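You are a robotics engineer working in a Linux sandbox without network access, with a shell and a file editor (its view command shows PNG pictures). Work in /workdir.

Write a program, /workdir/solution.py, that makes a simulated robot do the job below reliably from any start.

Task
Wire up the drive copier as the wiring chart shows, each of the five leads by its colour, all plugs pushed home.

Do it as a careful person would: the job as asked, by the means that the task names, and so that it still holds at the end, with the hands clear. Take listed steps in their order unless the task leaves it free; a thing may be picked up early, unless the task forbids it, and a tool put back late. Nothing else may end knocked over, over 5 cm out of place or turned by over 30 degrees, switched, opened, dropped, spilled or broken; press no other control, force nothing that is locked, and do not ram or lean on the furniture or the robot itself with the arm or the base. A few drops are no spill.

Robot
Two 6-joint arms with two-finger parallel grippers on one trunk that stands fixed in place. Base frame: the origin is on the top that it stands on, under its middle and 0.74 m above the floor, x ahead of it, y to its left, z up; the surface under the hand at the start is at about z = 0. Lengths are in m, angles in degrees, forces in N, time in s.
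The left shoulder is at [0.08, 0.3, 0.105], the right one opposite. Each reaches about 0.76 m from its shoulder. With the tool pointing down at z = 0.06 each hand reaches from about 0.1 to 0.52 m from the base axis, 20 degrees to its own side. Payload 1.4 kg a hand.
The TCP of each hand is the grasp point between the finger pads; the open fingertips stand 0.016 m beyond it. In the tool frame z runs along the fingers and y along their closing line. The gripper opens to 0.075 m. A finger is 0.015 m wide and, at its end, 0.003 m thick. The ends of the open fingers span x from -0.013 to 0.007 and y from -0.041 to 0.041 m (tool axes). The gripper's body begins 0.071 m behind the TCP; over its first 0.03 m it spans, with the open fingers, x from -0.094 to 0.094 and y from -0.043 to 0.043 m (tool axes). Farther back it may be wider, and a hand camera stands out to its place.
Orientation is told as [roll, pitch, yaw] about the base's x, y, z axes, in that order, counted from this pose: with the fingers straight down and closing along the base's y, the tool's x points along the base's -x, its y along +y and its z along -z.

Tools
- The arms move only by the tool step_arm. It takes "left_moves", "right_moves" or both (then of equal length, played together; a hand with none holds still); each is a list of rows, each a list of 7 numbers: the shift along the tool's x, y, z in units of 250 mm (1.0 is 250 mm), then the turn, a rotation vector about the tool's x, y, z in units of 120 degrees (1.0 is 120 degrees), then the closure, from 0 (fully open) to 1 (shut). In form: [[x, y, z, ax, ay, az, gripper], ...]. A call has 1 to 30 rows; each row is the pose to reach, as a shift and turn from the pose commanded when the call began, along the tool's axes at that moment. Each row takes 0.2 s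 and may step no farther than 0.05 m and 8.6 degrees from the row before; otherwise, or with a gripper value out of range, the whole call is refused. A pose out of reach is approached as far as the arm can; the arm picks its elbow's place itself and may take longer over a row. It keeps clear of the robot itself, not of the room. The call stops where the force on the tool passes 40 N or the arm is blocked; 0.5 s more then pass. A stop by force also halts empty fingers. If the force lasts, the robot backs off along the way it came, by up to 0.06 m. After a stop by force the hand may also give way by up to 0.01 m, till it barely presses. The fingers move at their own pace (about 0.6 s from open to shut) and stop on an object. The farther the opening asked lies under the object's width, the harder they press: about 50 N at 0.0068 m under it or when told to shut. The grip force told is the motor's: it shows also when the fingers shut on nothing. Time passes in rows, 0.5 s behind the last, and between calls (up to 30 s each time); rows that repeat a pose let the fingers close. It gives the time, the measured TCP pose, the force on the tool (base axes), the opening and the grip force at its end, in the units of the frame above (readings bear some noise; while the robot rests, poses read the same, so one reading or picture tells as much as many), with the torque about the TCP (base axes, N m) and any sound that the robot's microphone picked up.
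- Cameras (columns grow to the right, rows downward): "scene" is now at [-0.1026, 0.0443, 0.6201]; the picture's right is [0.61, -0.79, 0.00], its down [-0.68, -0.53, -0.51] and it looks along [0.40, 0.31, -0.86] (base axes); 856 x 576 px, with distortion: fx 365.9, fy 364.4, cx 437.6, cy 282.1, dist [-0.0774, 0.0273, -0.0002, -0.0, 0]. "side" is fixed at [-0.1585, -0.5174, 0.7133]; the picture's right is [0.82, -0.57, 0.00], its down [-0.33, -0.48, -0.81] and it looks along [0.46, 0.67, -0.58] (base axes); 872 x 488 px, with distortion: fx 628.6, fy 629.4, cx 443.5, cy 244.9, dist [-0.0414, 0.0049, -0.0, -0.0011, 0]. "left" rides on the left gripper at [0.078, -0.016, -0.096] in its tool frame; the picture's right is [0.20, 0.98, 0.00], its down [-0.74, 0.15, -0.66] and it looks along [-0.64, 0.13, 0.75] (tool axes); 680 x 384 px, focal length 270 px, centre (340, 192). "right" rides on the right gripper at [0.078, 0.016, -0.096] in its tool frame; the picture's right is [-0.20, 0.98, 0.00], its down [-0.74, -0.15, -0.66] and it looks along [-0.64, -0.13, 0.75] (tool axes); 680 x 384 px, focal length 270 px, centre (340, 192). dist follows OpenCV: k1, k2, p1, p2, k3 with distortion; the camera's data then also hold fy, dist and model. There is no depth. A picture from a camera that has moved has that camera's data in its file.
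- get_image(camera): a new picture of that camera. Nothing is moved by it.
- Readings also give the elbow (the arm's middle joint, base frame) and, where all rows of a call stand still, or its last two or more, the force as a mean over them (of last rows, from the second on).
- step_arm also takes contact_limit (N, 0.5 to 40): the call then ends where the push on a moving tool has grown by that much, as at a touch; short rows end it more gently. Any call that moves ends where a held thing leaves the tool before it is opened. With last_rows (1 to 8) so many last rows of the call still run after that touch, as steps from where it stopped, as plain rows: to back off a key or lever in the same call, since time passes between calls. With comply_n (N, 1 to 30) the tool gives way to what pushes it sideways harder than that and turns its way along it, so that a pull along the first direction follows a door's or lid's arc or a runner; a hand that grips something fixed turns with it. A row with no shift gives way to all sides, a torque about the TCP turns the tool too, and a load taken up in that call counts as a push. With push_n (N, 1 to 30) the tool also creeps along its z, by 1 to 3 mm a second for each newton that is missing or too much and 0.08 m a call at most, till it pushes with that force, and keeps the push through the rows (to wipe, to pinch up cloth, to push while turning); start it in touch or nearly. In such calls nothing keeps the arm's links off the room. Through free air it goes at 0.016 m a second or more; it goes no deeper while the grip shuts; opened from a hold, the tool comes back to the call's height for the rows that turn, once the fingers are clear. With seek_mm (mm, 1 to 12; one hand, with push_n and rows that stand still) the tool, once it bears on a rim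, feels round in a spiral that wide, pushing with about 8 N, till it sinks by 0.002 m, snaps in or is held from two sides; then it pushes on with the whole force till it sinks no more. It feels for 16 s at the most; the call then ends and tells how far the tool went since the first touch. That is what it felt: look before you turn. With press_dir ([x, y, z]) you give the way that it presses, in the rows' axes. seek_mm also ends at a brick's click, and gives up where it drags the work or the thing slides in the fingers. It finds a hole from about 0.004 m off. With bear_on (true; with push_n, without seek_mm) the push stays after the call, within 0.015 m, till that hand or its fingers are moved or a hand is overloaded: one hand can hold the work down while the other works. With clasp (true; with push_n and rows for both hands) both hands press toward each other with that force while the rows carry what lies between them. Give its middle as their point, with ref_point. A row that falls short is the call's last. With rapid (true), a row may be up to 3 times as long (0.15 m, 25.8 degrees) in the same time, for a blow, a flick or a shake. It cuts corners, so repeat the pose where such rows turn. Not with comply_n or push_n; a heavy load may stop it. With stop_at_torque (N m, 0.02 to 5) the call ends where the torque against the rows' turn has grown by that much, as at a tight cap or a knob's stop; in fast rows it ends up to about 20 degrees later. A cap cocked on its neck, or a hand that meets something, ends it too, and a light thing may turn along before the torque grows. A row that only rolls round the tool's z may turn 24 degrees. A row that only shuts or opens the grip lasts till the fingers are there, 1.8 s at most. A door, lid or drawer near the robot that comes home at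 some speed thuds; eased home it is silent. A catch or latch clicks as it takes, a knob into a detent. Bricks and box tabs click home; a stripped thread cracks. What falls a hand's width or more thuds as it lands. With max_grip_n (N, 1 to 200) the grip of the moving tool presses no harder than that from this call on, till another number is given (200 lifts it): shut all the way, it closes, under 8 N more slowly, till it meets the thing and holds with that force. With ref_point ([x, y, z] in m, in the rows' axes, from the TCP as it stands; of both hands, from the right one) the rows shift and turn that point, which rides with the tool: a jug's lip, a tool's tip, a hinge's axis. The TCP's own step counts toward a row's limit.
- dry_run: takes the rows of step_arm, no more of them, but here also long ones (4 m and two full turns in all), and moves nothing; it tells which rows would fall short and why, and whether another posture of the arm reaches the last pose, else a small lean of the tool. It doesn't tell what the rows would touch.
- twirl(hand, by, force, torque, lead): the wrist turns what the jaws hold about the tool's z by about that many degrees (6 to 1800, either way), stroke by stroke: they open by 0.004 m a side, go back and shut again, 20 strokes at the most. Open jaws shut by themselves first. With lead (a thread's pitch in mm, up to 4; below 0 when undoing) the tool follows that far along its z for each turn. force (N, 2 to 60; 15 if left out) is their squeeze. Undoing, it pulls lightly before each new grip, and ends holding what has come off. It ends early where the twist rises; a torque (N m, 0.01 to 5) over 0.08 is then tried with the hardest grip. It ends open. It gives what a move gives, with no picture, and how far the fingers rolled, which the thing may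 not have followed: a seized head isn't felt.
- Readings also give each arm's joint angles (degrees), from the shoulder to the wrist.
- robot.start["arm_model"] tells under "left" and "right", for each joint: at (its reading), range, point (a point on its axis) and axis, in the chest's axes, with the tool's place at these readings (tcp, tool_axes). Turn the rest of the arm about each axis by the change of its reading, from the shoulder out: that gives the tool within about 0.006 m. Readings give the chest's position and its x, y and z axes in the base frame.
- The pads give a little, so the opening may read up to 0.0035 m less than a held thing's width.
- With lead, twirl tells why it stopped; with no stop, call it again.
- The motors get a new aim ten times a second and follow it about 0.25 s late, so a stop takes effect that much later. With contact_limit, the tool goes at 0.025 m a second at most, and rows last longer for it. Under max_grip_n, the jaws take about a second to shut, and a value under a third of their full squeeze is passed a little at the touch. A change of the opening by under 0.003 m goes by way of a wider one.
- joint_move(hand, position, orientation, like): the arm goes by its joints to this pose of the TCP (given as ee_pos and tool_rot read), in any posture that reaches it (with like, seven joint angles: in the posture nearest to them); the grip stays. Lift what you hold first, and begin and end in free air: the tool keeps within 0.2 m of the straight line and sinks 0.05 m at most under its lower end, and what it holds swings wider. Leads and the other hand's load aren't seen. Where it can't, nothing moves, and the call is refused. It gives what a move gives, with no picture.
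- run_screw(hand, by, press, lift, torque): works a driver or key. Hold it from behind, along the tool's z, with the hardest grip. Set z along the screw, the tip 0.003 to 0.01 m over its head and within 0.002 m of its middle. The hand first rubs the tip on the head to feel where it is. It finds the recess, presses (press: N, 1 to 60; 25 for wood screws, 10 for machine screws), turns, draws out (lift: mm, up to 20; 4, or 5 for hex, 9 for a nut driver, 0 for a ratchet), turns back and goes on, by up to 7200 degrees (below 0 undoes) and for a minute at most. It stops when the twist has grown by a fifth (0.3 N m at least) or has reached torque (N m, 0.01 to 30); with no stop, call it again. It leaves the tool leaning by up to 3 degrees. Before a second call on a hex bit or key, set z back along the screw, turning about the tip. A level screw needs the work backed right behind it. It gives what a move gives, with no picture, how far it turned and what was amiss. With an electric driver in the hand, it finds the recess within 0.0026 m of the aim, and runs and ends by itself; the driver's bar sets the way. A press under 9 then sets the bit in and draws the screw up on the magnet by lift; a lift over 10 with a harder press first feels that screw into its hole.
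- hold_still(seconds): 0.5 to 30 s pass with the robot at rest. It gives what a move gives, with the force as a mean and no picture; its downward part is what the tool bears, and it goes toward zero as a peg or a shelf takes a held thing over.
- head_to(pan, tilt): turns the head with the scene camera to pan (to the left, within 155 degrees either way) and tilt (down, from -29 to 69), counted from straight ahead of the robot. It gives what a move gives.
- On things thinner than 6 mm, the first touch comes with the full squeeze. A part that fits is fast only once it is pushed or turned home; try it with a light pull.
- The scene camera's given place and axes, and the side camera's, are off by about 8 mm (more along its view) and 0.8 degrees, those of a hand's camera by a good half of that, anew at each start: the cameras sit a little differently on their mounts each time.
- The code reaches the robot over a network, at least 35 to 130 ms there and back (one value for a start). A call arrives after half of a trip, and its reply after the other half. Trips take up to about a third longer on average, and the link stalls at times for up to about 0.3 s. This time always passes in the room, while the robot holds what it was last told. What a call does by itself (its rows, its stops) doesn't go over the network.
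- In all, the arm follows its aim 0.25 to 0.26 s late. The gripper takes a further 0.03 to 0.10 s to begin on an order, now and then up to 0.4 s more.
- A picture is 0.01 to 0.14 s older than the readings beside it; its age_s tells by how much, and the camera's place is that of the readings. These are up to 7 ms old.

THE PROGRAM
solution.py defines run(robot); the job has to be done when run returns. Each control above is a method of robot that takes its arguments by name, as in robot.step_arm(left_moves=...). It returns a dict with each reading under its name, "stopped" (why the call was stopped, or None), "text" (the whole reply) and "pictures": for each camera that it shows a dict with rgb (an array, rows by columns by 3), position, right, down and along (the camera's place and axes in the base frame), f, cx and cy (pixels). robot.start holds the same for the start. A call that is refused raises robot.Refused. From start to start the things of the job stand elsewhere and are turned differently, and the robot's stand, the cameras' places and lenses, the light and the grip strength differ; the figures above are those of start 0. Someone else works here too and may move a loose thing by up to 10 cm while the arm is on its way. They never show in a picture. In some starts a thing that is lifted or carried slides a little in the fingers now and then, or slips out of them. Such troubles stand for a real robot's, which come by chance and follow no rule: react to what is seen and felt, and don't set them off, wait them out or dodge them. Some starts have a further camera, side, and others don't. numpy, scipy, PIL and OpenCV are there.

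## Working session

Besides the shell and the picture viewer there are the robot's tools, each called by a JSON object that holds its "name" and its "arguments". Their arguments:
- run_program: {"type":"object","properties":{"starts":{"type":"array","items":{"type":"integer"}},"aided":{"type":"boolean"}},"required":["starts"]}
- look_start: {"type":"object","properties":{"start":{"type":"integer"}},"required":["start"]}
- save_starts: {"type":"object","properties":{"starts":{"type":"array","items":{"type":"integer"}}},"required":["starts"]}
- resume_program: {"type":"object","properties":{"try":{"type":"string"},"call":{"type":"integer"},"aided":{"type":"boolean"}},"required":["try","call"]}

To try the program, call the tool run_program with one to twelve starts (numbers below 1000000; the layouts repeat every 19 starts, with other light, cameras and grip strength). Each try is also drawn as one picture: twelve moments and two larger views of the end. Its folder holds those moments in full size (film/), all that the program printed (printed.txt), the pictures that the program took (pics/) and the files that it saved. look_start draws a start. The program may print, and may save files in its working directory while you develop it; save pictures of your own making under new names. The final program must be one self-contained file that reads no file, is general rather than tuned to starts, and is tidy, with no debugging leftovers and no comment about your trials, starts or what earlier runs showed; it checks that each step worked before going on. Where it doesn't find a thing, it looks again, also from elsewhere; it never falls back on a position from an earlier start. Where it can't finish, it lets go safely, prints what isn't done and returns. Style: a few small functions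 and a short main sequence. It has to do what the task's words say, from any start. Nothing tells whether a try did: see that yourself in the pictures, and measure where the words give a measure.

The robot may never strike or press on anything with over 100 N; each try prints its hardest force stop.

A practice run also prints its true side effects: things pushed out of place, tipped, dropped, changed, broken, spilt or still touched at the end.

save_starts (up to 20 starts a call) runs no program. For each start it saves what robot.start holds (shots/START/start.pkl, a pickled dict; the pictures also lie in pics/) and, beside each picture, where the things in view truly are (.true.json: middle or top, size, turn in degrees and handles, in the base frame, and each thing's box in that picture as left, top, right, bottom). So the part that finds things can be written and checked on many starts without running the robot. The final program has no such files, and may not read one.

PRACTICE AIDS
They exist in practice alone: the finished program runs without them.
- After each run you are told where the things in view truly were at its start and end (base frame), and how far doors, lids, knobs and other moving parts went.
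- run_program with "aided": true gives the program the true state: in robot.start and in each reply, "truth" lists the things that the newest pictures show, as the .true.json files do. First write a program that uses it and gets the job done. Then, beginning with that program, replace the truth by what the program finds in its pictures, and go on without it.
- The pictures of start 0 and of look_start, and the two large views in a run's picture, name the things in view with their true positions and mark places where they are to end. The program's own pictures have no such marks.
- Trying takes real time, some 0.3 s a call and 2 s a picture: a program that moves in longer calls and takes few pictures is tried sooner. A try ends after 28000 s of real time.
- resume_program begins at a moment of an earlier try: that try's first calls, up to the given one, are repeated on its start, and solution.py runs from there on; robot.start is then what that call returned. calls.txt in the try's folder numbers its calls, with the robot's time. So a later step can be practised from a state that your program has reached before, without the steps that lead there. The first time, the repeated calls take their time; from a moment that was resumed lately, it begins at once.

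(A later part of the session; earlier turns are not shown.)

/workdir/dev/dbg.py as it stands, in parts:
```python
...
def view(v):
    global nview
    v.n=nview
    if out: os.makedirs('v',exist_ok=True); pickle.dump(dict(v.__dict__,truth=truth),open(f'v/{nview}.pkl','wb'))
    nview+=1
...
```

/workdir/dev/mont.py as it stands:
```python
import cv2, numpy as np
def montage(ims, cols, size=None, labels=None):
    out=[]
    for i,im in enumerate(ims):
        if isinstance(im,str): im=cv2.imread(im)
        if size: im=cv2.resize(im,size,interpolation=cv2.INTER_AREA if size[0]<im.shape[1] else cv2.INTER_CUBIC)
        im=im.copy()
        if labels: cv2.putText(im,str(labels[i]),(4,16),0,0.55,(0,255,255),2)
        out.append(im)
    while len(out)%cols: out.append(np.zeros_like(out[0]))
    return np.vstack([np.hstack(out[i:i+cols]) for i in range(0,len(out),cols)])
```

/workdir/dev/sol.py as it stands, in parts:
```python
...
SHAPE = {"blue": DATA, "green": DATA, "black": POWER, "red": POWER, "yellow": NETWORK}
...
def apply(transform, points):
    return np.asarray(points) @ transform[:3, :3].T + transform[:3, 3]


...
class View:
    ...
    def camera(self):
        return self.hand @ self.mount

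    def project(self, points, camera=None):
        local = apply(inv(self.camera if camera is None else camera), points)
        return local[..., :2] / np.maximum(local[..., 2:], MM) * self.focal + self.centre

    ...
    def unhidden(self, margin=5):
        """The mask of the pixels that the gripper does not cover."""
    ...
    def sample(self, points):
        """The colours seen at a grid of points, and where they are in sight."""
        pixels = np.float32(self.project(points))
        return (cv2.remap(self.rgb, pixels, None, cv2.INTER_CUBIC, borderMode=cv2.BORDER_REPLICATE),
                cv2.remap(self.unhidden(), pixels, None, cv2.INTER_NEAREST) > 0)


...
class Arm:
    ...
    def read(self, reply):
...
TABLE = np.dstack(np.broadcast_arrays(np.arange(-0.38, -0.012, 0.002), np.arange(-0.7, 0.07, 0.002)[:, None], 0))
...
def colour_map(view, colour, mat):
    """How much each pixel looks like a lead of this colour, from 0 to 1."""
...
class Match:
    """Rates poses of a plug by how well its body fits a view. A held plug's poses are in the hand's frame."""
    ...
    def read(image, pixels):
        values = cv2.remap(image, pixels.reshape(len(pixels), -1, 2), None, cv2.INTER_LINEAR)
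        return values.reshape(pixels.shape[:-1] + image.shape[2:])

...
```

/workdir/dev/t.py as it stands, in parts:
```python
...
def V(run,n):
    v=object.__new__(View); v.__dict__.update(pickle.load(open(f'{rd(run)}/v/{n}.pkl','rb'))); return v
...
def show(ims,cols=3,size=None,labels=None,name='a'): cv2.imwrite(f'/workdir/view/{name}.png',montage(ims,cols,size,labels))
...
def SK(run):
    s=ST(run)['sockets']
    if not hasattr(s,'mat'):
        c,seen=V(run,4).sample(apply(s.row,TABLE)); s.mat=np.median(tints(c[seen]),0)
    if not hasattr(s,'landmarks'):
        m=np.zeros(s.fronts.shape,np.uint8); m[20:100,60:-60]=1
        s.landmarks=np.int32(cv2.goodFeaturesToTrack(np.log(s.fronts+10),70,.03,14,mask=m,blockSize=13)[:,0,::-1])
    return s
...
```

View /workdir/view/a.png

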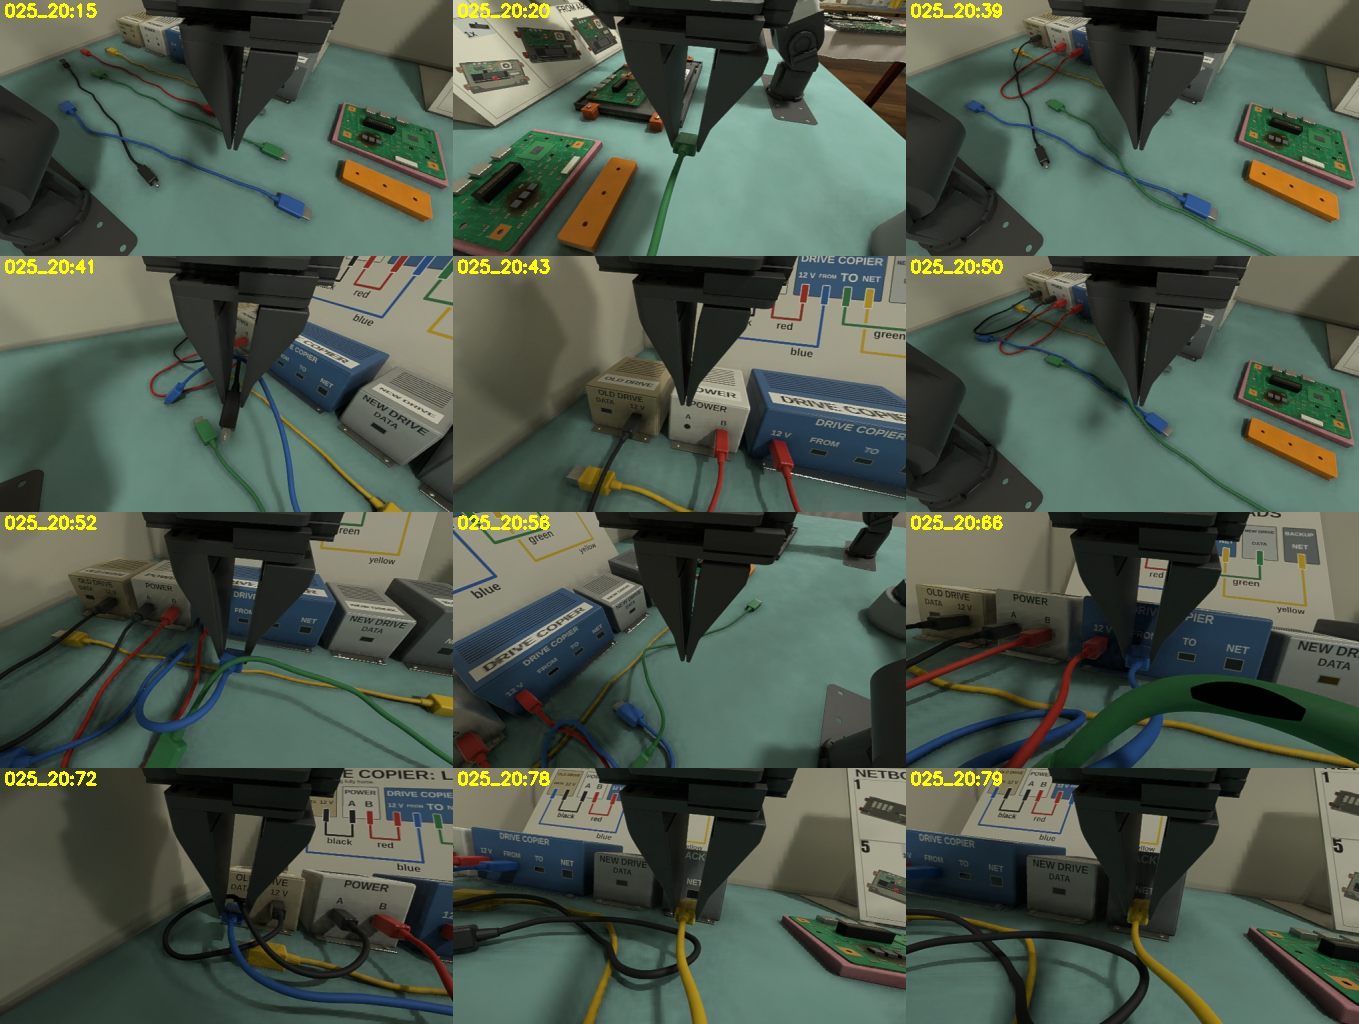

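```bash
cd /workdir && awk '$1>=471 && $1<=474' runs/025_start20/replies.txt | cut -c1-130; cat runs/02[45]*/replies.txt | grep -o "would fall short[^(]*" | awk '{print length($0), $0}' | sort -n | tail -2; cd dev; cat > e20.py <<'E'
from t import *
def plan_view(view,colour,S): return Match.read(colour_map(view,colour,S.mat)*view.unhidden(),np.float32(view.project(apply(S.row,TABLE))))
def gaps(lead):
    lines=[cv2.line(np.zeros((31,31),np.uint8),(15-k,0),(15+k,30),1) for k in range(-8,9)]
    return np.max([cv2.morphologyEx(lead,cv2.MORPH_CLOSE,l) for l in lines],0)-lead
ims=[];L=[];done=set()
for run in sorted(glob.glob('/workdir/runs/0[12]*'),reverse=True):
    n=int(run.split('start')[1])%19
    if n in done or not os.path.exists(run+'/v/40.pkl') or run<'/workdir/runs/018': continue
    done.add(n); S=SK(run); C=list(SHAPE); over=np.zeros((5,5)); best=0;pic=0
    for k in range(14,18):
        v=V(run,k); near=norm(apply(S.row,TABLE)-v.camera[:3,3],axis=2)<.42
        maps=np.array([plan_view(v,c,S)*near for c in C],np.float32); g=np.array([gaps(m) for m in maps])
        over+=np.einsum('ayx,byx->ab',maps,g)*(1-np.eye(5))
        col,seen=v.sample(apply(S.row,TABLE)); w=seen/norm(apply(S.row,TABLE)-v.camera[:3,3],axis=2); pic=np.where((w>best)[...,None],col,pic); best=np.maximum(best,w)
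    print(n,[(C[a][:3]+'>'+C[b][:3],round(over[a,b]),round(over[b,a])) for a in range(5) for b in range(5) if over[a,b]>max(3,over[b,a])])
    ims.append(np.uint8(pic).swapaxes(0,1)[::-1,::-1,::-1][:165,20:340].copy()); L.append(str(n))
show(ims,4,None,L)
E
python3 e20.py
```

```text
471 387.7 step_arm {'left_moves': 4} [0.3709, 0.621, 0.0455] [5.6, -34.9, -0.7] [-1.0, -0.5, -0.3] 0.0249 0.1 [-50.5, 22.5, 0.0, 9
472 388.9 step_arm {'left_moves': 3} [0.3686, 0.6205, 0.0612] [5.0, -34.5, -0.1] [0.5, -0.2, -0.8] 0.0249 0.0 [-50.7, 21.7, 0.0, 9
473 388.9 dry_run {'left_moves': 12} None None None None None None ['every row is in reach']
474 394.3 step_arm {'left_moves': 24} [0.2982, 0.1969, 0.1259] [2.9, 0.0, -74.5] [-1.4, 1.9, -1.3] 0.0031 8.7 [31.4, 1.9, 0.0, 102
33 would fall short: row 1, 2, 3, 4 
39 would fall short: row 1, 2, 3, 4, 5, 6 
4 [('blu>gre', 18, 0), ('blu>bla', 50, 1), ('gre>bla', 545, 201), ('gre>red', 211, 76), ('red>bla', 798, 181), ('yel>gre', 215, 194), ('yel>bla', 446, 61), ('yel>red', 36, 6)]
5 [('blu>gre', 24, 0), ('gre>bla', 514, 239), ('gre>red', 209, 93), ('red>bla', 820, 168), ('yel>gre', 431, 237), ('yel>bla', 291, 81), ('yel>red', 25, 4)]
2 [('blu>gre', 22, 0), ('blu>bla', 63, 1), ('gre>bla', 491, 232), ('gre>red', 185, 153), ('red>bla', 988, 188), ('red>yel', 61, 48), ('yel>gre', 189, 170), ('yel>bla', 389, 73)]
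1 [('blu>bla', 19, 0), ('gre>bla', 552, 290), ('gre>red', 273, 165), ('red>bla', 1056, 236), ('yel>gre', 320, 214), ('yel>bla', 214, 54), ('yel>red', 21, 9)]
15 [('blu>gre', 28, 0), ('gre>bla', 600, 334), ('gre>red', 250, 210), ('red>bla', 995, 198), ('yel>gre', 318, 205), ('yel>bla', 269, 37), ('yel>red', 18, 6)]
9 [('blu>bla', 44, 3), ('gre>bla', 584, 205), ('gre>red', 190, 63), ('red>bla', 710, 154), ('yel>gre', 283, 203), ('yel>bla', 249, 73), ('yel>red', 20, 3)]
7 [('gre>bla', 596, 301), ('gre>red', 201, 122), ('red>bla', 1013, 238), ('yel>gre', 340, 225), ('yel>bla', 323, 49), ('yel>red', 18, 6)]
3 [('blu>gre', 15, 0), ('gre>bla', 406, 249), ('gre>red', 203, 159), ('bla>blu', 9, 5), ('red>bla', 898, 193), ('yel>gre', 341, 252), ('yel>bla', 207, 56), ('yel>red', 27, 12)]
16 [('blu>gre', 14, 0), ('gre>bla', 614, 275), ('gre>red', 219, 61), ('red>bla', 766, 224), ('yel>gre', 479, 306), ('yel>bla', 173, 33), ('yel>red', 23, 5)]
17 [('blu>bla', 70, 3), ('gre>bla', 453, 210), ('gre>red', 172, 42), ('red>bla', 910, 197), ('yel>gre', 203, 178), ('yel>bla', 376, 43), ('yel>red', 19, 5)]
14 [('gre>bla', 564, 231), ('gre>red', 196, 88), ('red>bla', 769, 183), ('yel>gre', 282, 215), ('yel>bla', 295, 46), ('yel>red', 47, 34)]
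13 [('gre>bla', 477, 195), ('gre>red', 163, 53), ('bla>blu', 15, 0), ('red>bla', 793, 153), ('red>yel', 23, 17), ('yel>gre', 233, 212), ('yel>bla', 371, 94)]
11 [('gre>bla', 520, 162), ('gre>red', 171, 56), ('red>bla', 928, 197), ('yel>gre', 240, 206), ('yel>bla', 300, 49), ('yel>red', 19, 3)]
8 [('blu>gre', 35, 31), ('gre>bla', 474, 190), ('gre>red', 148, 70), ('bla>blu', 22, 9), ('red>bla', 739, 170), ('red>yel', 18, 17), ('yel>gre', 220, 207), ('yel>bla', 350, 87)]
0 [('blu>bla', 10, 2), ('gre>bla', 466, 203), ('gre>red', 204, 69), ('red>bla', 671, 170), ('yel>gre', 303, 233), ('yel>bla', 184, 36), ('yel>red', 35, 8)]
```

View /workdir/view/a.png

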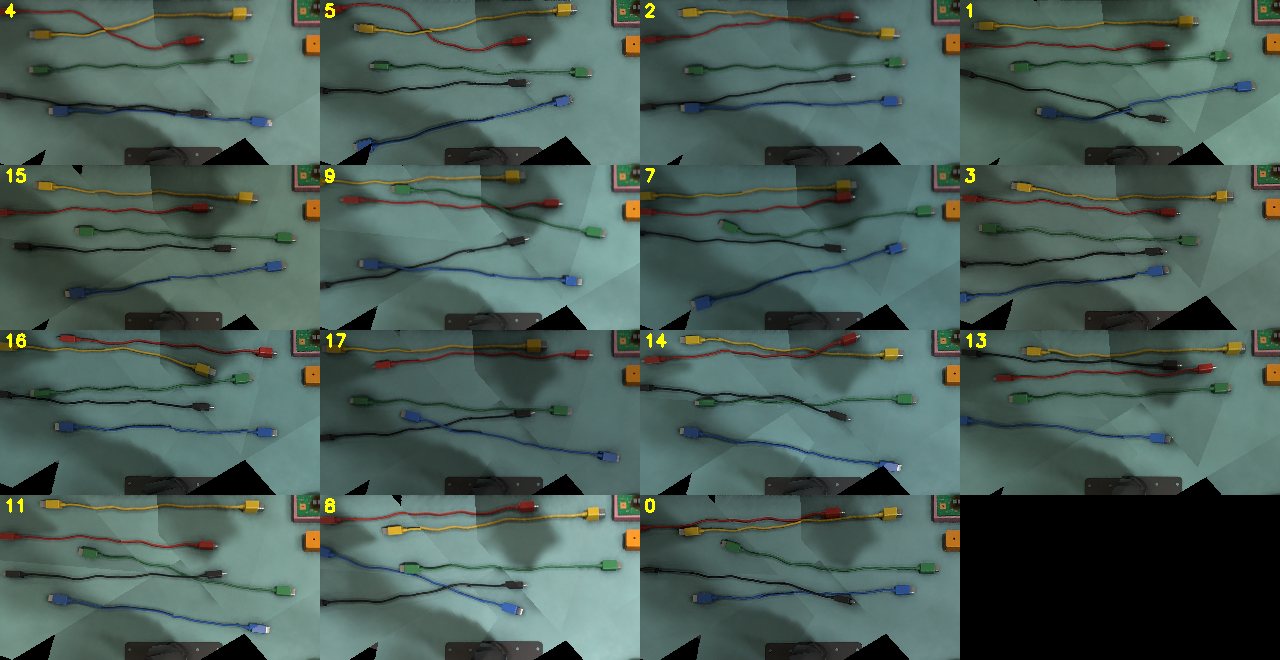

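```bash
cd /workdir && wc -l src/*.py && cat src/a_base.py src/b_arm.py
```

```text
  133 src/a_base.py
  179 src/b_arm.py
  222 src/c_calib.py
  113 src/d_plugs.py
   74 src/e_motion.py
  156 src/f_pick.py
  126 src/g_insert.py
  101 src/z_main.py
 1104 total
"""Wire up the drive copier with the left arm, guided by its hand camera."""
from contextlib import suppress
from dataclasses import dataclass
from itertools import product

import cv2
import numpy as np
from numpy.linalg import inv, norm
from scipy import ndimage
from scipy.optimize import least_squares
from scipy.spatial.transform import Rotation

MM = 0.001

# The sockets from left to right: the lead that the chart gives each, and its distance from the first.
CHART = ["blue", "black", "black", "red", "red", "blue", "green", "yellow", "green", "yellow"]
SOCKET_SPACING = np.array([0, 38, 94, 130, 184, 222, 260, 298, 367, 448]) * MM
SOCKET_HEIGHT = 25 * MM

# Length, width and height of a plug's body and of its metal nose.
DATA = np.array([[27.5, 17, 10], [9, 12, 4.5]]) * MM
POWER = np.array([[27.5, 12, 12], [9, 5.5, 5.5]]) * MM
NETWORK = np.array([[26.5, 15, 13], [12, 11.7, 8]]) * MM
SHAPE = {"blue": DATA, "green": DATA, "black": POWER, "red": POWER, "yellow": NETWORK}


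class Trouble(Exception):
    """A step did not work."""


# ---------------------------------------------------------------- geometry

def frame(rotation, position=(0, 0, 0)):
    matrix = np.eye(4)
    matrix[:3, :3], matrix[:3, 3] = rotation, position
    return matrix


def pose(position=(0, 0, 0), yaw=0, pitch=0, roll=0):
    return frame(Rotation.from_euler("xyz", [roll, pitch, yaw], degrees=True).as_matrix(), position)


def motion(vector):
    """The transform for a shift (mm) and a rotation vector (degrees)."""
    return frame(cv2.Rodrigues(np.radians(vector[3:6]))[0], np.asarray(vector[:3]) * MM)


def difference(first, second):
    """The motion vector that leads from the first pose to the second."""
    step = inv(first) @ second
    return np.r_[step[:3, 3] / MM, Rotation.from_matrix(step[:3, :3]).as_rotvec(degrees=True)]


def apply(transform, points):
    return np.asarray(points) @ transform[:3, :3].T + transform[:3, 3]


def heading(transform):
    return np.degrees(np.arctan2(transform[1, 0], transform[0, 0]))


def angles(transform):
    """Yaw, pitch and roll."""
    return Rotation.from_matrix(transform[:3, :3]).as_euler("xyz", degrees=True)[::-1]


def raised(transform, height):
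    return pose([0, 0, height]) @ transform


def tame(residuals):
    """Let large residuals count for little in a least-squares fit."""
    return np.sign(residuals) * np.sqrt(np.log1p(residuals ** 2))


# The hand's frame lies at the fingertips' lowest edge, with x along a held plug and z up. The tool
# leans back in it, so that the fingers' sloping fronts stay clear of the boxes.
LEAN = 35
TOOL_DOWN = frame(np.diag([-1, 1, -1]))
TOOL_TO_HAND = pose([6.8 * MM, 0, 15.8 * MM]) @ inv(pose(pitch=-LEAN) @ TOOL_DOWN)
FULL_OPENING = 0.0752
FINGER_EDGES = np.array([[[6.8, 2.7, 15.7], [6.8, 7.5, -11]], [[6.8, 7.5, -11], [7.2, 18.5, -38]],
                         [[-45, 1.9, -30], [-5.9, -0.6, 14]], [[6.8, 1.5, 15.7], [6.8, 2.1, 15.7]]]) * MM


@dataclass
class View:
    """A picture of the hand camera, and where the arm was."""
    rgb: np.ndarray
    focal: float
    centre: np.ndarray
    joints: np.ndarray
    opening: float
    hand: np.ndarray
    mount: np.ndarray

    @property
    def camera(self):
        return self.hand @ self.mount

    def project(self, points, camera=None):
        local = apply(inv(self.camera if camera is None else camera), points)
        return local[..., :2] / np.maximum(local[..., 2:], MM) * self.focal + self.centre

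    def rays(self, pixels):
        """Unit directions, in the camera's axes."""
        rays = np.c_[(pixels - self.centre) / self.focal, np.ones(len(pixels))]
        return rays / norm(rays, axis=1, keepdims=True)

    def on_level(self, pixels, height):
        camera = self.camera
        rays = self.rays(pixels) @ camera[:3, :3].T
        return camera[:3, 3] + rays * (height - camera[2, 3]) / np.minimum(rays[:, 2:], -0.01)

    def unhidden(self, margin=5):
        """The mask of the pixels that the gripper does not cover."""
        mask = np.ones(self.rgb.shape[:2], np.uint8)
        camera = TOOL_TO_HAND @ self.mount
        root = np.array([[20, 0, -68], [20, 27, -68], [-85, 2, -68]]) * MM
        tip = np.r_[FINGER_EDGES[0], FINGER_EDGES[2], [[7.5 * MM, 0, 15.7 * MM]]]
        for side, part in product((-1, 1), (tip, np.r_[FINGER_EDGES[1], tip[2:], root])):
            outline = self.project((part + [0, self.opening / 2, 0]) * [1, side, 1], camera)
            cv2.fillConvexPoly(mask, cv2.convexHull(np.int32(outline.round())), 0)
        mask[int(self.project([[0.02, 0, -0.066]], camera)[0, 1]):] = 0
        return cv2.erode(mask, np.ones((margin, margin), np.uint8))

    def sample(self, points):
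        """The colours seen at a grid of points, and where they are in sight."""
        pixels = np.float32(self.project(points))
        return (cv2.remap(self.rgb, pixels, None, cv2.INTER_CUBIC, borderMode=cv2.BORDER_REPLICATE),
                cv2.remap(self.unhidden(), pixels, None, cv2.INTER_NEAREST) > 0)


# ---------------------------------------------------------------- the arm

FRICTION_LAG = np.array([0.3, 0.35, 0.55, 0.38, 0.38, 0.3])  # about how far each joint trails its command
BASE_PLAY = 0.14
STIFFNESS = np.array([80, 80, 80, 10, 10, 10])  # N m per radian


class Arm:
    """The left arm, with the corrections that turn its readings into true poses."""

    def __init__(self, robot):
        self.robot = robot
        model, chest = robot.start["arm_model"]["left"], np.array(robot.start["chest position"])
        self.rest, points, axes, self.limits = (np.delete(model[key], 2, 0) for key in ("at", "point", "axis", "range"))
        self.points, self.axes = points + chest, axes / norm(axes, axis=1, keepdims=True)
        self.rest_tool = frame(Rotation.from_matrix(np.transpose(model["tool_axes"])).as_matrix(), model["tcp"] + chest)
        self.offsets, self.base, self.to_hand = np.zeros(6), np.eye(4), TOOL_TO_HAND
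        self.play, self.joints, self.lag, self.sag = np.zeros(6), self.rest, FRICTION_LAG.copy(), np.zeros(6)
        self.held, self.snapped = None, False
        self.read(robot.start)
        self.command, self.in_step, self.opening = self.tool, False, FULL_OPENING
        picture = robot.start["pictures"]["left"]
        axes = Rotation.from_matrix(np.c_[picture["right"], picture["down"], picture["along"]]).as_matrix()
        self.mount = inv(self.tool @ TOOL_TO_HAND) @ frame(axes, picture["position"])

    def read(self, reply):
        self.reply = reply
        self.snapped |= "snap" in reply["text"]
        self.tool = pose(reply["left_ee_pos"], *reply["left_tool_rot"][::-1]) @ TOOL_DOWN
        rounded = np.delete(reply["left_joint angles"], 2)
        joints = self.invert(self.tool, rounded)
        joints = rounded if joints is None else (joints + rounded) / 2
        self.play[0] = np.clip(self.play[0] + self.joints[0] - joints[0], -BASE_PLAY, BASE_PLAY)
        self.joints = joints

    def links(self, joints):
        """How each link has moved from its rest."""
        moved = [np.eye(4)]
        for axis, point, angle in zip(self.axes, self.points, np.radians(joints - self.rest)):
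            turn = cv2.Rodrigues(axis * angle)[0]
            moved.append(moved[-1] @ frame(turn, point - turn @ point))
        return np.array(moved[1:])

    def hinges(self, links):
        """Each joint's axis, and a point on it."""
        axes, points = (np.einsum("nij,nj->ni", links[:, :3, :3], each) for each in (self.axes, self.points))
        return axes, points + links[:, :3, 3]

    def invert(self, tool, joints):
        """The joint angles at which the tool reads as this pose, or None."""
        for _ in range(40):
            links = self.links(joints)
            now = links[-1] @ self.rest_tool
            error = np.r_[tool[:3, 3] - now[:3, 3], cv2.Rodrigues(tool[:3, :3] @ now[:3, :3].T)[0].ravel()]
            if abs(error).max() < 2e-5:
                return joints
            axes, points = self.hinges(links)
            step = np.degrees(np.linalg.lstsq(np.c_[np.cross(axes, now[:3, 3] - points), axes].T, error, rcond=None)[0])
            joints = joints + step / max(1, abs(step).max() / 15)
        return None

    def hand_at(self, joints):
        return self.base @ self.tool_at(joints + self.offsets) @ self.to_hand

    @property
    def hand(self):
        return self.hand_at(self.joints + self.play)

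    def solve(self, hand):
        """The joint angles that bring the hand to this pose, or None."""
        tool = inv(self.base) @ hand @ inv(self.to_hand)
        x, y, _ = tool[:3, 3] - self.points[0]
        bearing = np.degrees(np.arctan2(y, x))
        twist = (heading(hand) - bearing + 180) % 360 - 180
        joints = self.invert(tool, np.array([-bearing, 10, 105, 55, 90, twist]))
        if joints is None:
            return None
        joints = joints - self.offsets
        return joints if np.all((joints > self.limits[:, 0] + 1.5) & (joints < self.limits[:, 1] - 1.5)) else None

    def tool_at(self, joints):
        return self.links(joints)[-1] @ self.rest_tool

    def rows(self, commands):
        closure = float(np.clip(1 - self.opening / FULL_OPENING, 0, 1))
        steps = np.array([difference(self.command, tool) for tool in commands])
        for before, turn in zip(steps[:, 3:], steps[1:, 3:]):
            if norm(turn - before) > 240:  # past a half turn, keep going the same way round
                turn *= 1 - 360 / norm(turn)
        return [[*(step / np.repeat([250, 120], 3)).tolist(), closure] for step in steps]

    def reaches(self, *goals):
        route = [self.solve(goal) for goal in goals]
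        if any(joints is None for joints in route):
            return False
        return "fall short" not in self.robot.dry_run(left_moves=self.rows(map(self.tool_at, route)))["text"]

    def restart(self, goal):
        """Go to a pose in free air by an absolute command, so that the commanded pose is known exactly."""
        joints = self.solve(goal)
        tool = self.tool_at(joints)
        try:
            self.read(self.robot.joint_move(hand="left", position=tool[:3, 3].tolist(), like=np.insert(joints, 2, 0).tolist(),
                                            orientation=angles(tool @ TOOL_DOWN)[::-1].tolist()))
        except self.robot.Refused as refusal:
            raise Trouble(refusal) from refusal
        self.command, self.in_step = tool, True

    def send(self, commands, **options):
        """Command the tool through these poses."""
        for first in range(0, len(commands), 30):
            batch = commands[first:first + 30]
            self.read(self.robot.step_arm(left_moves=self.rows(batch), **options))
            self.command = batch[-1]
            D.sent(self)  #D
            if self.reply["stopped"] or "out of reach" in self.reply["text"]:
                self.command, self.in_step = self.tool, False
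                raise Trouble(self.reply["stopped"] or "out of reach")

    def follow(self, route, stride):
        """Command the joints through these angles, the tool going stride mm a row."""
        commands = [self.command]
        for joints in route:
            start = commands[-1]
            step = difference(start, self.tool_at(joints))
            count = int(max(norm(step[:3]) / stride, norm(step[3:]) / 8)) + 1
            commands += [start @ motion(step * row / count) for row in range(1, count + 1)]
        self.send(commands[1:])

    def move(self, *goals, stride=25):
        """Take the hand through these poses. The joints' lag and sag are made good, and learned from what is left."""
        route = [self.joints + self.play] + [self.solve(goal) for goal in goals]
        if any(joints is None for joints in route):
            raise Trouble("out of reach")
        ways = np.diff(route, axis=0)
        senses = np.clip(ways / 0.12, -1, 1)
        self.follow(route[1:] + self.sag + (self.lag + np.eye(6)[0] * BASE_PLAY) * senses, stride)
        left = route[-1] - self.joints - self.play
        if self.in_step and abs(left).max() < 1:
            left = left.clip(-0.4, 0.4) * (abs(ways[-1]) > 0.6)
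            self.lag += 0.05 * left * senses[-1]
            self.sag += 0.1 * left

    def press(self, goal, point, push, forces):
        """Hold the hand at a pose, and spring the joints so that they push at a point with one force after another."""
        joints = self.solve(goal)
        if joints is None:
            raise Trouble("out of reach")
        axes, points = self.hinges(self.base @ self.links(joints + self.offsets))
        spring = np.degrees(np.cross(axes, point - points) @ push / STIFFNESS)
        try:
            self.follow([joints + self.sag + spring * force for force in forces], stride=25)
        except Trouble as stop:
            if "blocked" not in str(stop):
                raise

    def settle(self, goal, tolerance, tries=5):
        """Move the hand until it reads within the tolerance (mm, along its axes) of the goal."""
        for _ in range(tries):
            error = abs(difference(goal, self.hand))
            if np.all(error[:3] < tolerance) and error[3:].max() < 1.5:
                break
            if error[:3].max() > 8:
                raise Trouble("something holds the hand back")
            self.move(goal, stride=3)

    def grip(self, opening):
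        self.opening = opening
        self.send([self.command] * 4)
        return self.reply["left_opening"]

    def look(self):
        picture = self.robot.get_image(camera="left")["pictures"]["left"]
        view = View(np.ascontiguousarray(picture["rgb"]), picture["f"], np.array([picture["cx"], picture["cy"]]) - 0.5,
                    self.joints + self.play, self.reply["left_opening"], self.hand, self.mount)
        D.view(view)  #D
        return view
```

```bash
cd /workdir && cat src/e_motion.py src/f_pick.py
```

```text
# ---------------------------------------------------------------- moving about

WALL = 0.074  # the room between the first socket and the wall
LANE = -0.11  # the free way along the row, between the boxes and the arm's base
BOX_HEIGHT = 0.075
HOVER = 0.045
# The corners of the fingers, the gripper's body and the camera, in the hand's frame.
GRIPPER = apply(inv(TOOL_TO_HAND), MM * np.array([
    *product((0,), (-16, 16), (10,)), *product((7,), (-31, 31), (-38,)),
    *product((-94, 30), (-43, 43), (-71,)), *product((60, 96), (-41, 9), (-80, -115))]))


def past_wall(arm, sockets, hand):
    """How far the wrist's housing or the gripper would stand beyond the wall."""
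    joints = arm.solve(hand)
    if joints is None:
        return np.inf
    axes, points = arm.hinges(inv(sockets.row) @ arm.base @ arm.links(joints + arm.offsets))
    housing = points[4, 1] + 0.0475 * axes[4, 1] + 0.031 * np.sqrt(1 - axes[4, 1] ** 2)
    return max(housing, apply(inv(sockets.row) @ hand, GRIPPER)[:, 1].max()) - WALL


def in_boxes(sockets, hand):
    x, y, z = apply(inv(sockets.row) @ hand, GRIPPER).T
    return np.any((x > -2 * MM) & (z < BOX_HEIGHT) & (y > HOLES[-1, 1] - 0.05))


def has_room(arm, sockets, hand):
    """Whether the hand can come down to a pose, clear of the boxes, the wall and the arm's own base."""
    if in_boxes(sockets, hand) or past_wall(arm, sockets, hand) > 0:
        return False
    inward = pose((arm.points[0] - hand[:3, 3]) * [0.04, 0.04, 0]) @ hand
    return arm.reaches(raised(inward, max(0, HOVER + 5 * MM - hand[2, 3])), raised(inward, 0.015), inward, hand)


def coordinates(arm, hand):
    """Position, yaw, pitch and roll, with the yaw as near to the arm's bearing as can be."""
    bearing = np.degrees(np.arctan2(*(hand[:3, 3] - arm.points[0])[1::-1]))
    yaw, pitch, roll = angles(hand)
    return np.r_[hand[:3, 3], (yaw - bearing + 180) % 360 - 180 + bearing, pitch, roll]


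def way_to(arm, sockets, goal, berth):
    """Poses that lead up from the hand and along the lane to above a goal, giving the arm's base some berth."""
    first, last = (coordinates(arm, raised(hand, max(0, HOVER - hand[2, 3]))) for hand in (arm.hand, goal))
    distance = norm(last[:2] - first[:2])
    route = []
    for share in np.linspace(0, 1, 2 + int(max(distance / 0.045, abs(last[3] - first[3]) / 15))):
        here, midway = first + share * (last - first), min(1, 4 * share, 4 - 4 * share)
        swerve = np.clip(distance / 0.1 - 0.7, 0, 1) * (LANE - apply(inv(sockets.row), here[:3])[0])
        here[:3] += sockets.row[:3, 0] * (midway * swerve + min(1, 4 - 4 * share) * berth)
        excess = past_wall(arm, sockets, pose(here[:3], *here[3:]))
        if excess < np.inf:
            route.append(pose(here[:3] - sockets.row[:3, 1] * max(0, excess + 0.05 * min(share, 1 - share)), *here[3:]))
    return route


def travel(arm, sockets, goal):
    """Take the hand up, along the lane and down to a pose."""
    if not arm.in_step:
        for hand in way_to(arm, sockets, goal, 0.02):
            if arm.reaches(hand, raised(hand, 0.01)):
                arm.move(hand)
                arm.restart(raised(hand, 0.01))
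                break
    for berth in (0, 0.015, 0.03, 0.05):
        route = way_to(arm, sockets, goal, berth)
        if not any(in_boxes(sockets, hand) for hand in route if berth) and arm.reaches(*route, goal):
            D.log("NOTE berth", berth) if berth else 0  #D
            arm.move(*route, goal)
            return
    raise Trouble("out of reach")


# ---------------------------------------------------------------- taking a plug

# Where the hand goes to look over the table: x, y and yaw. The first four show nearly all of it.
LOOKOUTS = [pose([x, y, 0.11], yaw, LEAN) for x, y, yaw in (
    (0.2, 0.18, -60), (0.17, 0.14, 20), (0.2, 0.46, 20), (0.26, 0.46, 120), (0.17, 0.46, 40), (0.2, 0.18, -80),
    (0.17, 0.46, -20), (0.23, 0.18, -20), (0.29, 0.54, 70), (0.29, 0.2, -75), (0.23, 0.34, -70))]
GRIP_BACK = 7 * MM  # the fingertips hold a plug this far behind the middle of its body
GRIP_HEIGHT = 3.5 * MM
STRIP = np.outer([30, 20, 10, 0, -10, -20, -35, -55], [MM, 0, 0])  # along a plug and the start of its cable


def loose_plugs(view, colour, sockets, expected=None):
    """The loose plugs of this colour in a view. One that lies where it is expected need not look as good."""
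    found = spot_plugs(view, colour, sockets)
    D.log("spot", colour, [(round(float(s), 2), *(apply(inv(sockets.row), p[:3, 3]) * 1e3 + [400, 620, 0]).round().tolist(), round(heading(p))) for s, p in found if s > 1.3])  #D
    found = [(score + 0.4 * (expected is not None and norm(plug[:3, 3] - expected) < 0.02), plug) for score, plug in found]
    found.sort(key=lambda each: -each[0])
    return [plug for score, plug in found if score > 1.8 and (inv(sockets.row) @ plug)[0, 3] < -15 * MM][:2]


def nearest(plugs, place):
    return min(plugs, key=lambda plug: norm(plug[:3, 3] - place))


def look_from(arm, sockets, hand):
    travel(arm, sockets, hand)
    return sockets.locate(arm.look())


def find_plug(arm, sockets, colour, place):
    """Look over the table for the loose plug of this colour that is nearest to a place."""
    def awkwardness(lookout):
        x, y, _ = apply(inv(lookout @ pose(pitch=-LEAN)), place)
        return np.hypot(x - 0.03, y) + 0.2 * (x < -0.03) + 0.1 * (x > 0.06 and abs(y) < 0.05)

    arm.opening, plugs = 2 * MM, []
    for lookout in sorted(LOOKOUTS, key=awkwardness):
        plugs += loose_plugs(look_from(arm, sockets, lookout), colour, sockets)
        if any(norm(plug[:3, 3] - place) < 0.18 for plug in plugs):
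            break
    if not plugs:
        raise Trouble(f"no loose {colour} plug is in sight")
    return nearest(plugs, place)


def hold_on(plug):
    return pose([*plug[:2, 3], GRIP_HEIGHT], heading(plug)) @ pose([-GRIP_BACK, 0, 0])


def plan_grasp(arm, sockets, plug):
    """The hand's pose on a plug: leaning and from behind, as the sockets need it, or else in any way that has room."""
    for flip, pitch, turn in product((0, 180), (0, -6, 18, 35, 50), (0, 10, -10, 20, -20)):
        hand = hold_on(plug) @ pose(yaw=flip + turn) @ pose([-pitch / 7 * MM, 0, 0], pitch=pitch)
        if has_room(arm, sockets, hand):
            D.log("grasp", flip, pitch, turn)  #D
            return hand, turn
    raise Trouble("the plug is out of reach")


def lower(arm, hand):
    """Bring the hand down to a pose, ever more slowly."""
    arm.move(*(raised(hand, height * MM) for height in (25, 14, 10, 7, 4, 2, 0)), stride=10)


def grasp(arm, colour, hand, plug):
    """Lower the open fingers round a plug and shut them."""
    lower(arm, hand)
    arm.settle(hand, [1.5, 1.5, 0.7], tries=3)
    D.log("at", difference(hand, arm.hand), D.tr(colour))  #D
    opening = arm.grip(0)
    D.log("gripped", (SHAPE[colour][0, 1] - opening) * 1e3)  #D
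    if opening > 7 * MM:
        arm.held = inv(arm.hand) @ plug
        arm.held[1, 3] = 0
    if not 0 < SHAPE[colour][0, 1] - opening < 2.7 * MM:
        arm.look()  #D
        raise Trouble("the fingers did not close squarely on the plug")


def pick(arm, sockets, colour, plug):
    """Grasp a loose plug, and draw it back from under any cable that lies across it."""
    for _ in range(4):
        hand, turn = plan_grasp(arm, sockets, plug)
        arm.opening = SHAPE[colour][0, 1] + (7 + abs(turn) / 4) * MM
        ahead = raised(hand @ pose([max(0, angles(hand)[1] - 15) * MM, 0, max(0, angles(hand)[1] - 15) * MM]), HOVER)
        view = look_from(arm, sockets, ahead if has_room(arm, sockets, ahead) else raised(hand, HOVER))
        plugs = loose_plugs(view, colour, sockets, plug[:3, 3])
        if not plugs:
            raise Trouble("the plug is no longer there")
        expected, plug = plug, nearest(plugs, plug[:3, 3])
        if abs(difference(expected, plug)).max() < 15:
            break
    else:
        raise Trouble("the plug is not where it seemed to be")
    hand, turn = plan_grasp(arm, sockets, plug)
    grasp(arm, colour, hand, plug @ pose(yaw=turn))
    back = pose([0, 0, 0.018] - plug[:3, 0] * 0.035) @ hand
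    arm.move(raised(hand, 9 * MM), *[back][:has_room(arm, sockets, back)], stride=7)


def release(arm):
    arm.held = None
    arm.grip(min(arm.reply["left_opening"], 0.02) + 9 * MM)
    arm.move(raised(arm.hand, 0.02), stride=12)


def lay_near(arm, sockets, colour, spot):
    """Lay the held plug on a bare strip of the mat near a pose, where it can be grasped from behind. Gives its pose."""
    view = look_from(arm, sockets, pose([*spot[:2, 3], 0.08], np.clip(heading(spot @ inv(arm.held)), -90, 45), 25))
    bare = Match.read(colour_map(view, "mat", sockets.mat), np.float32(view.project(apply(sockets.row, TABLE)))) > 0.3
    seen = view.sample(apply(sockets.row, TABLE))[1]
    clearance = np.minimum(ndimage.distance_transform_edt(bare | ~seen, 2), np.where(seen, 20, 10))
    shifts = np.array(list(product(range(-60, 61, 12), range(-60, 61, 12), [0], [0], [0], range(-60, 61, 20))))
    plugs = pose([*spot[:2, 3], SHAPE[colour][0, 2] / 2 + MM], heading(spot)) @ motions(shifts)
    strips = np.array([apply(inv(sockets.row) @ plug, STRIP) for plug in plugs])
    merit = values_at(clearance, (strips - TABLE[0, 0])[..., :2] / (2 * MM)).mean(1) - norm(shifts, axis=1) / 20
    for plug in plugs[np.argsort(-merit)[:150]]:
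        hand = plug @ inv(arm.held)
        if all(has_room(arm, sockets, each) for each in (*(hold_on(plug) @ pose([x, 0, 0]) for x in (0.03, -0.01)), hand)):
            D.log("set down", apply(inv(sockets.row), plug[:3, 3]) * 1e3 + [400, 620, 0], heading(plug), merit.max())  #D
            travel(arm, sockets, raised(hand, HOVER))
            lower(arm, hand)
            release(arm)
            return plug
    raise Trouble("there is no room to lay the plug down")


def set_down(arm, sockets, colour):
    """Lay the held plug down toward the lane, turned somewhat toward the boxes. Gives its pose there."""
    plug = inv(sockets.row) @ arm.hand @ arm.held
    x, y = np.clip(LANE, plug[0, 3] - 0.08, plug[0, 3] + 0.08), np.clip(plug[1, 3], -0.5, -0.08)
    return lay_near(arm, sockets, colour, sockets.row @ pose([x, y, 0], 0.6 * heading(plug)))


def take(arm, sockets, colour, plug):
    """Grasp a plug so that it can be plugged in, moving it first if need be."""
    for _ in range(3):
        pick(arm, sockets, colour, plug)
        if abs(angles(arm.held)).max() < 8:
            return
        plug = set_down(arm, sockets, colour)
    raise Trouble("the plug cannot be grasped from behind")


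def draw_out(arm, sockets, _):
    """Pull a loose lead by its right plug until its left plug is out from under the leads on the left."""
    arm.move(raised(arm.hand, 0.04), sockets.row @ pose([LANE, -0.67, 0.08], -90) @ inv(arm.held))


def lay_aside(arm, sockets, index):
    """Pull a loose lead by its right plug out of the way of the leads on the left."""
    spot = sockets.row @ pose([-0.18, -0.64, 0.007], -90)
    arm.move(raised(arm.hand, 0.03), raised(spot @ inv(arm.held), HOVER))
    lay_near(arm, sockets, CHART[index], spot)
```

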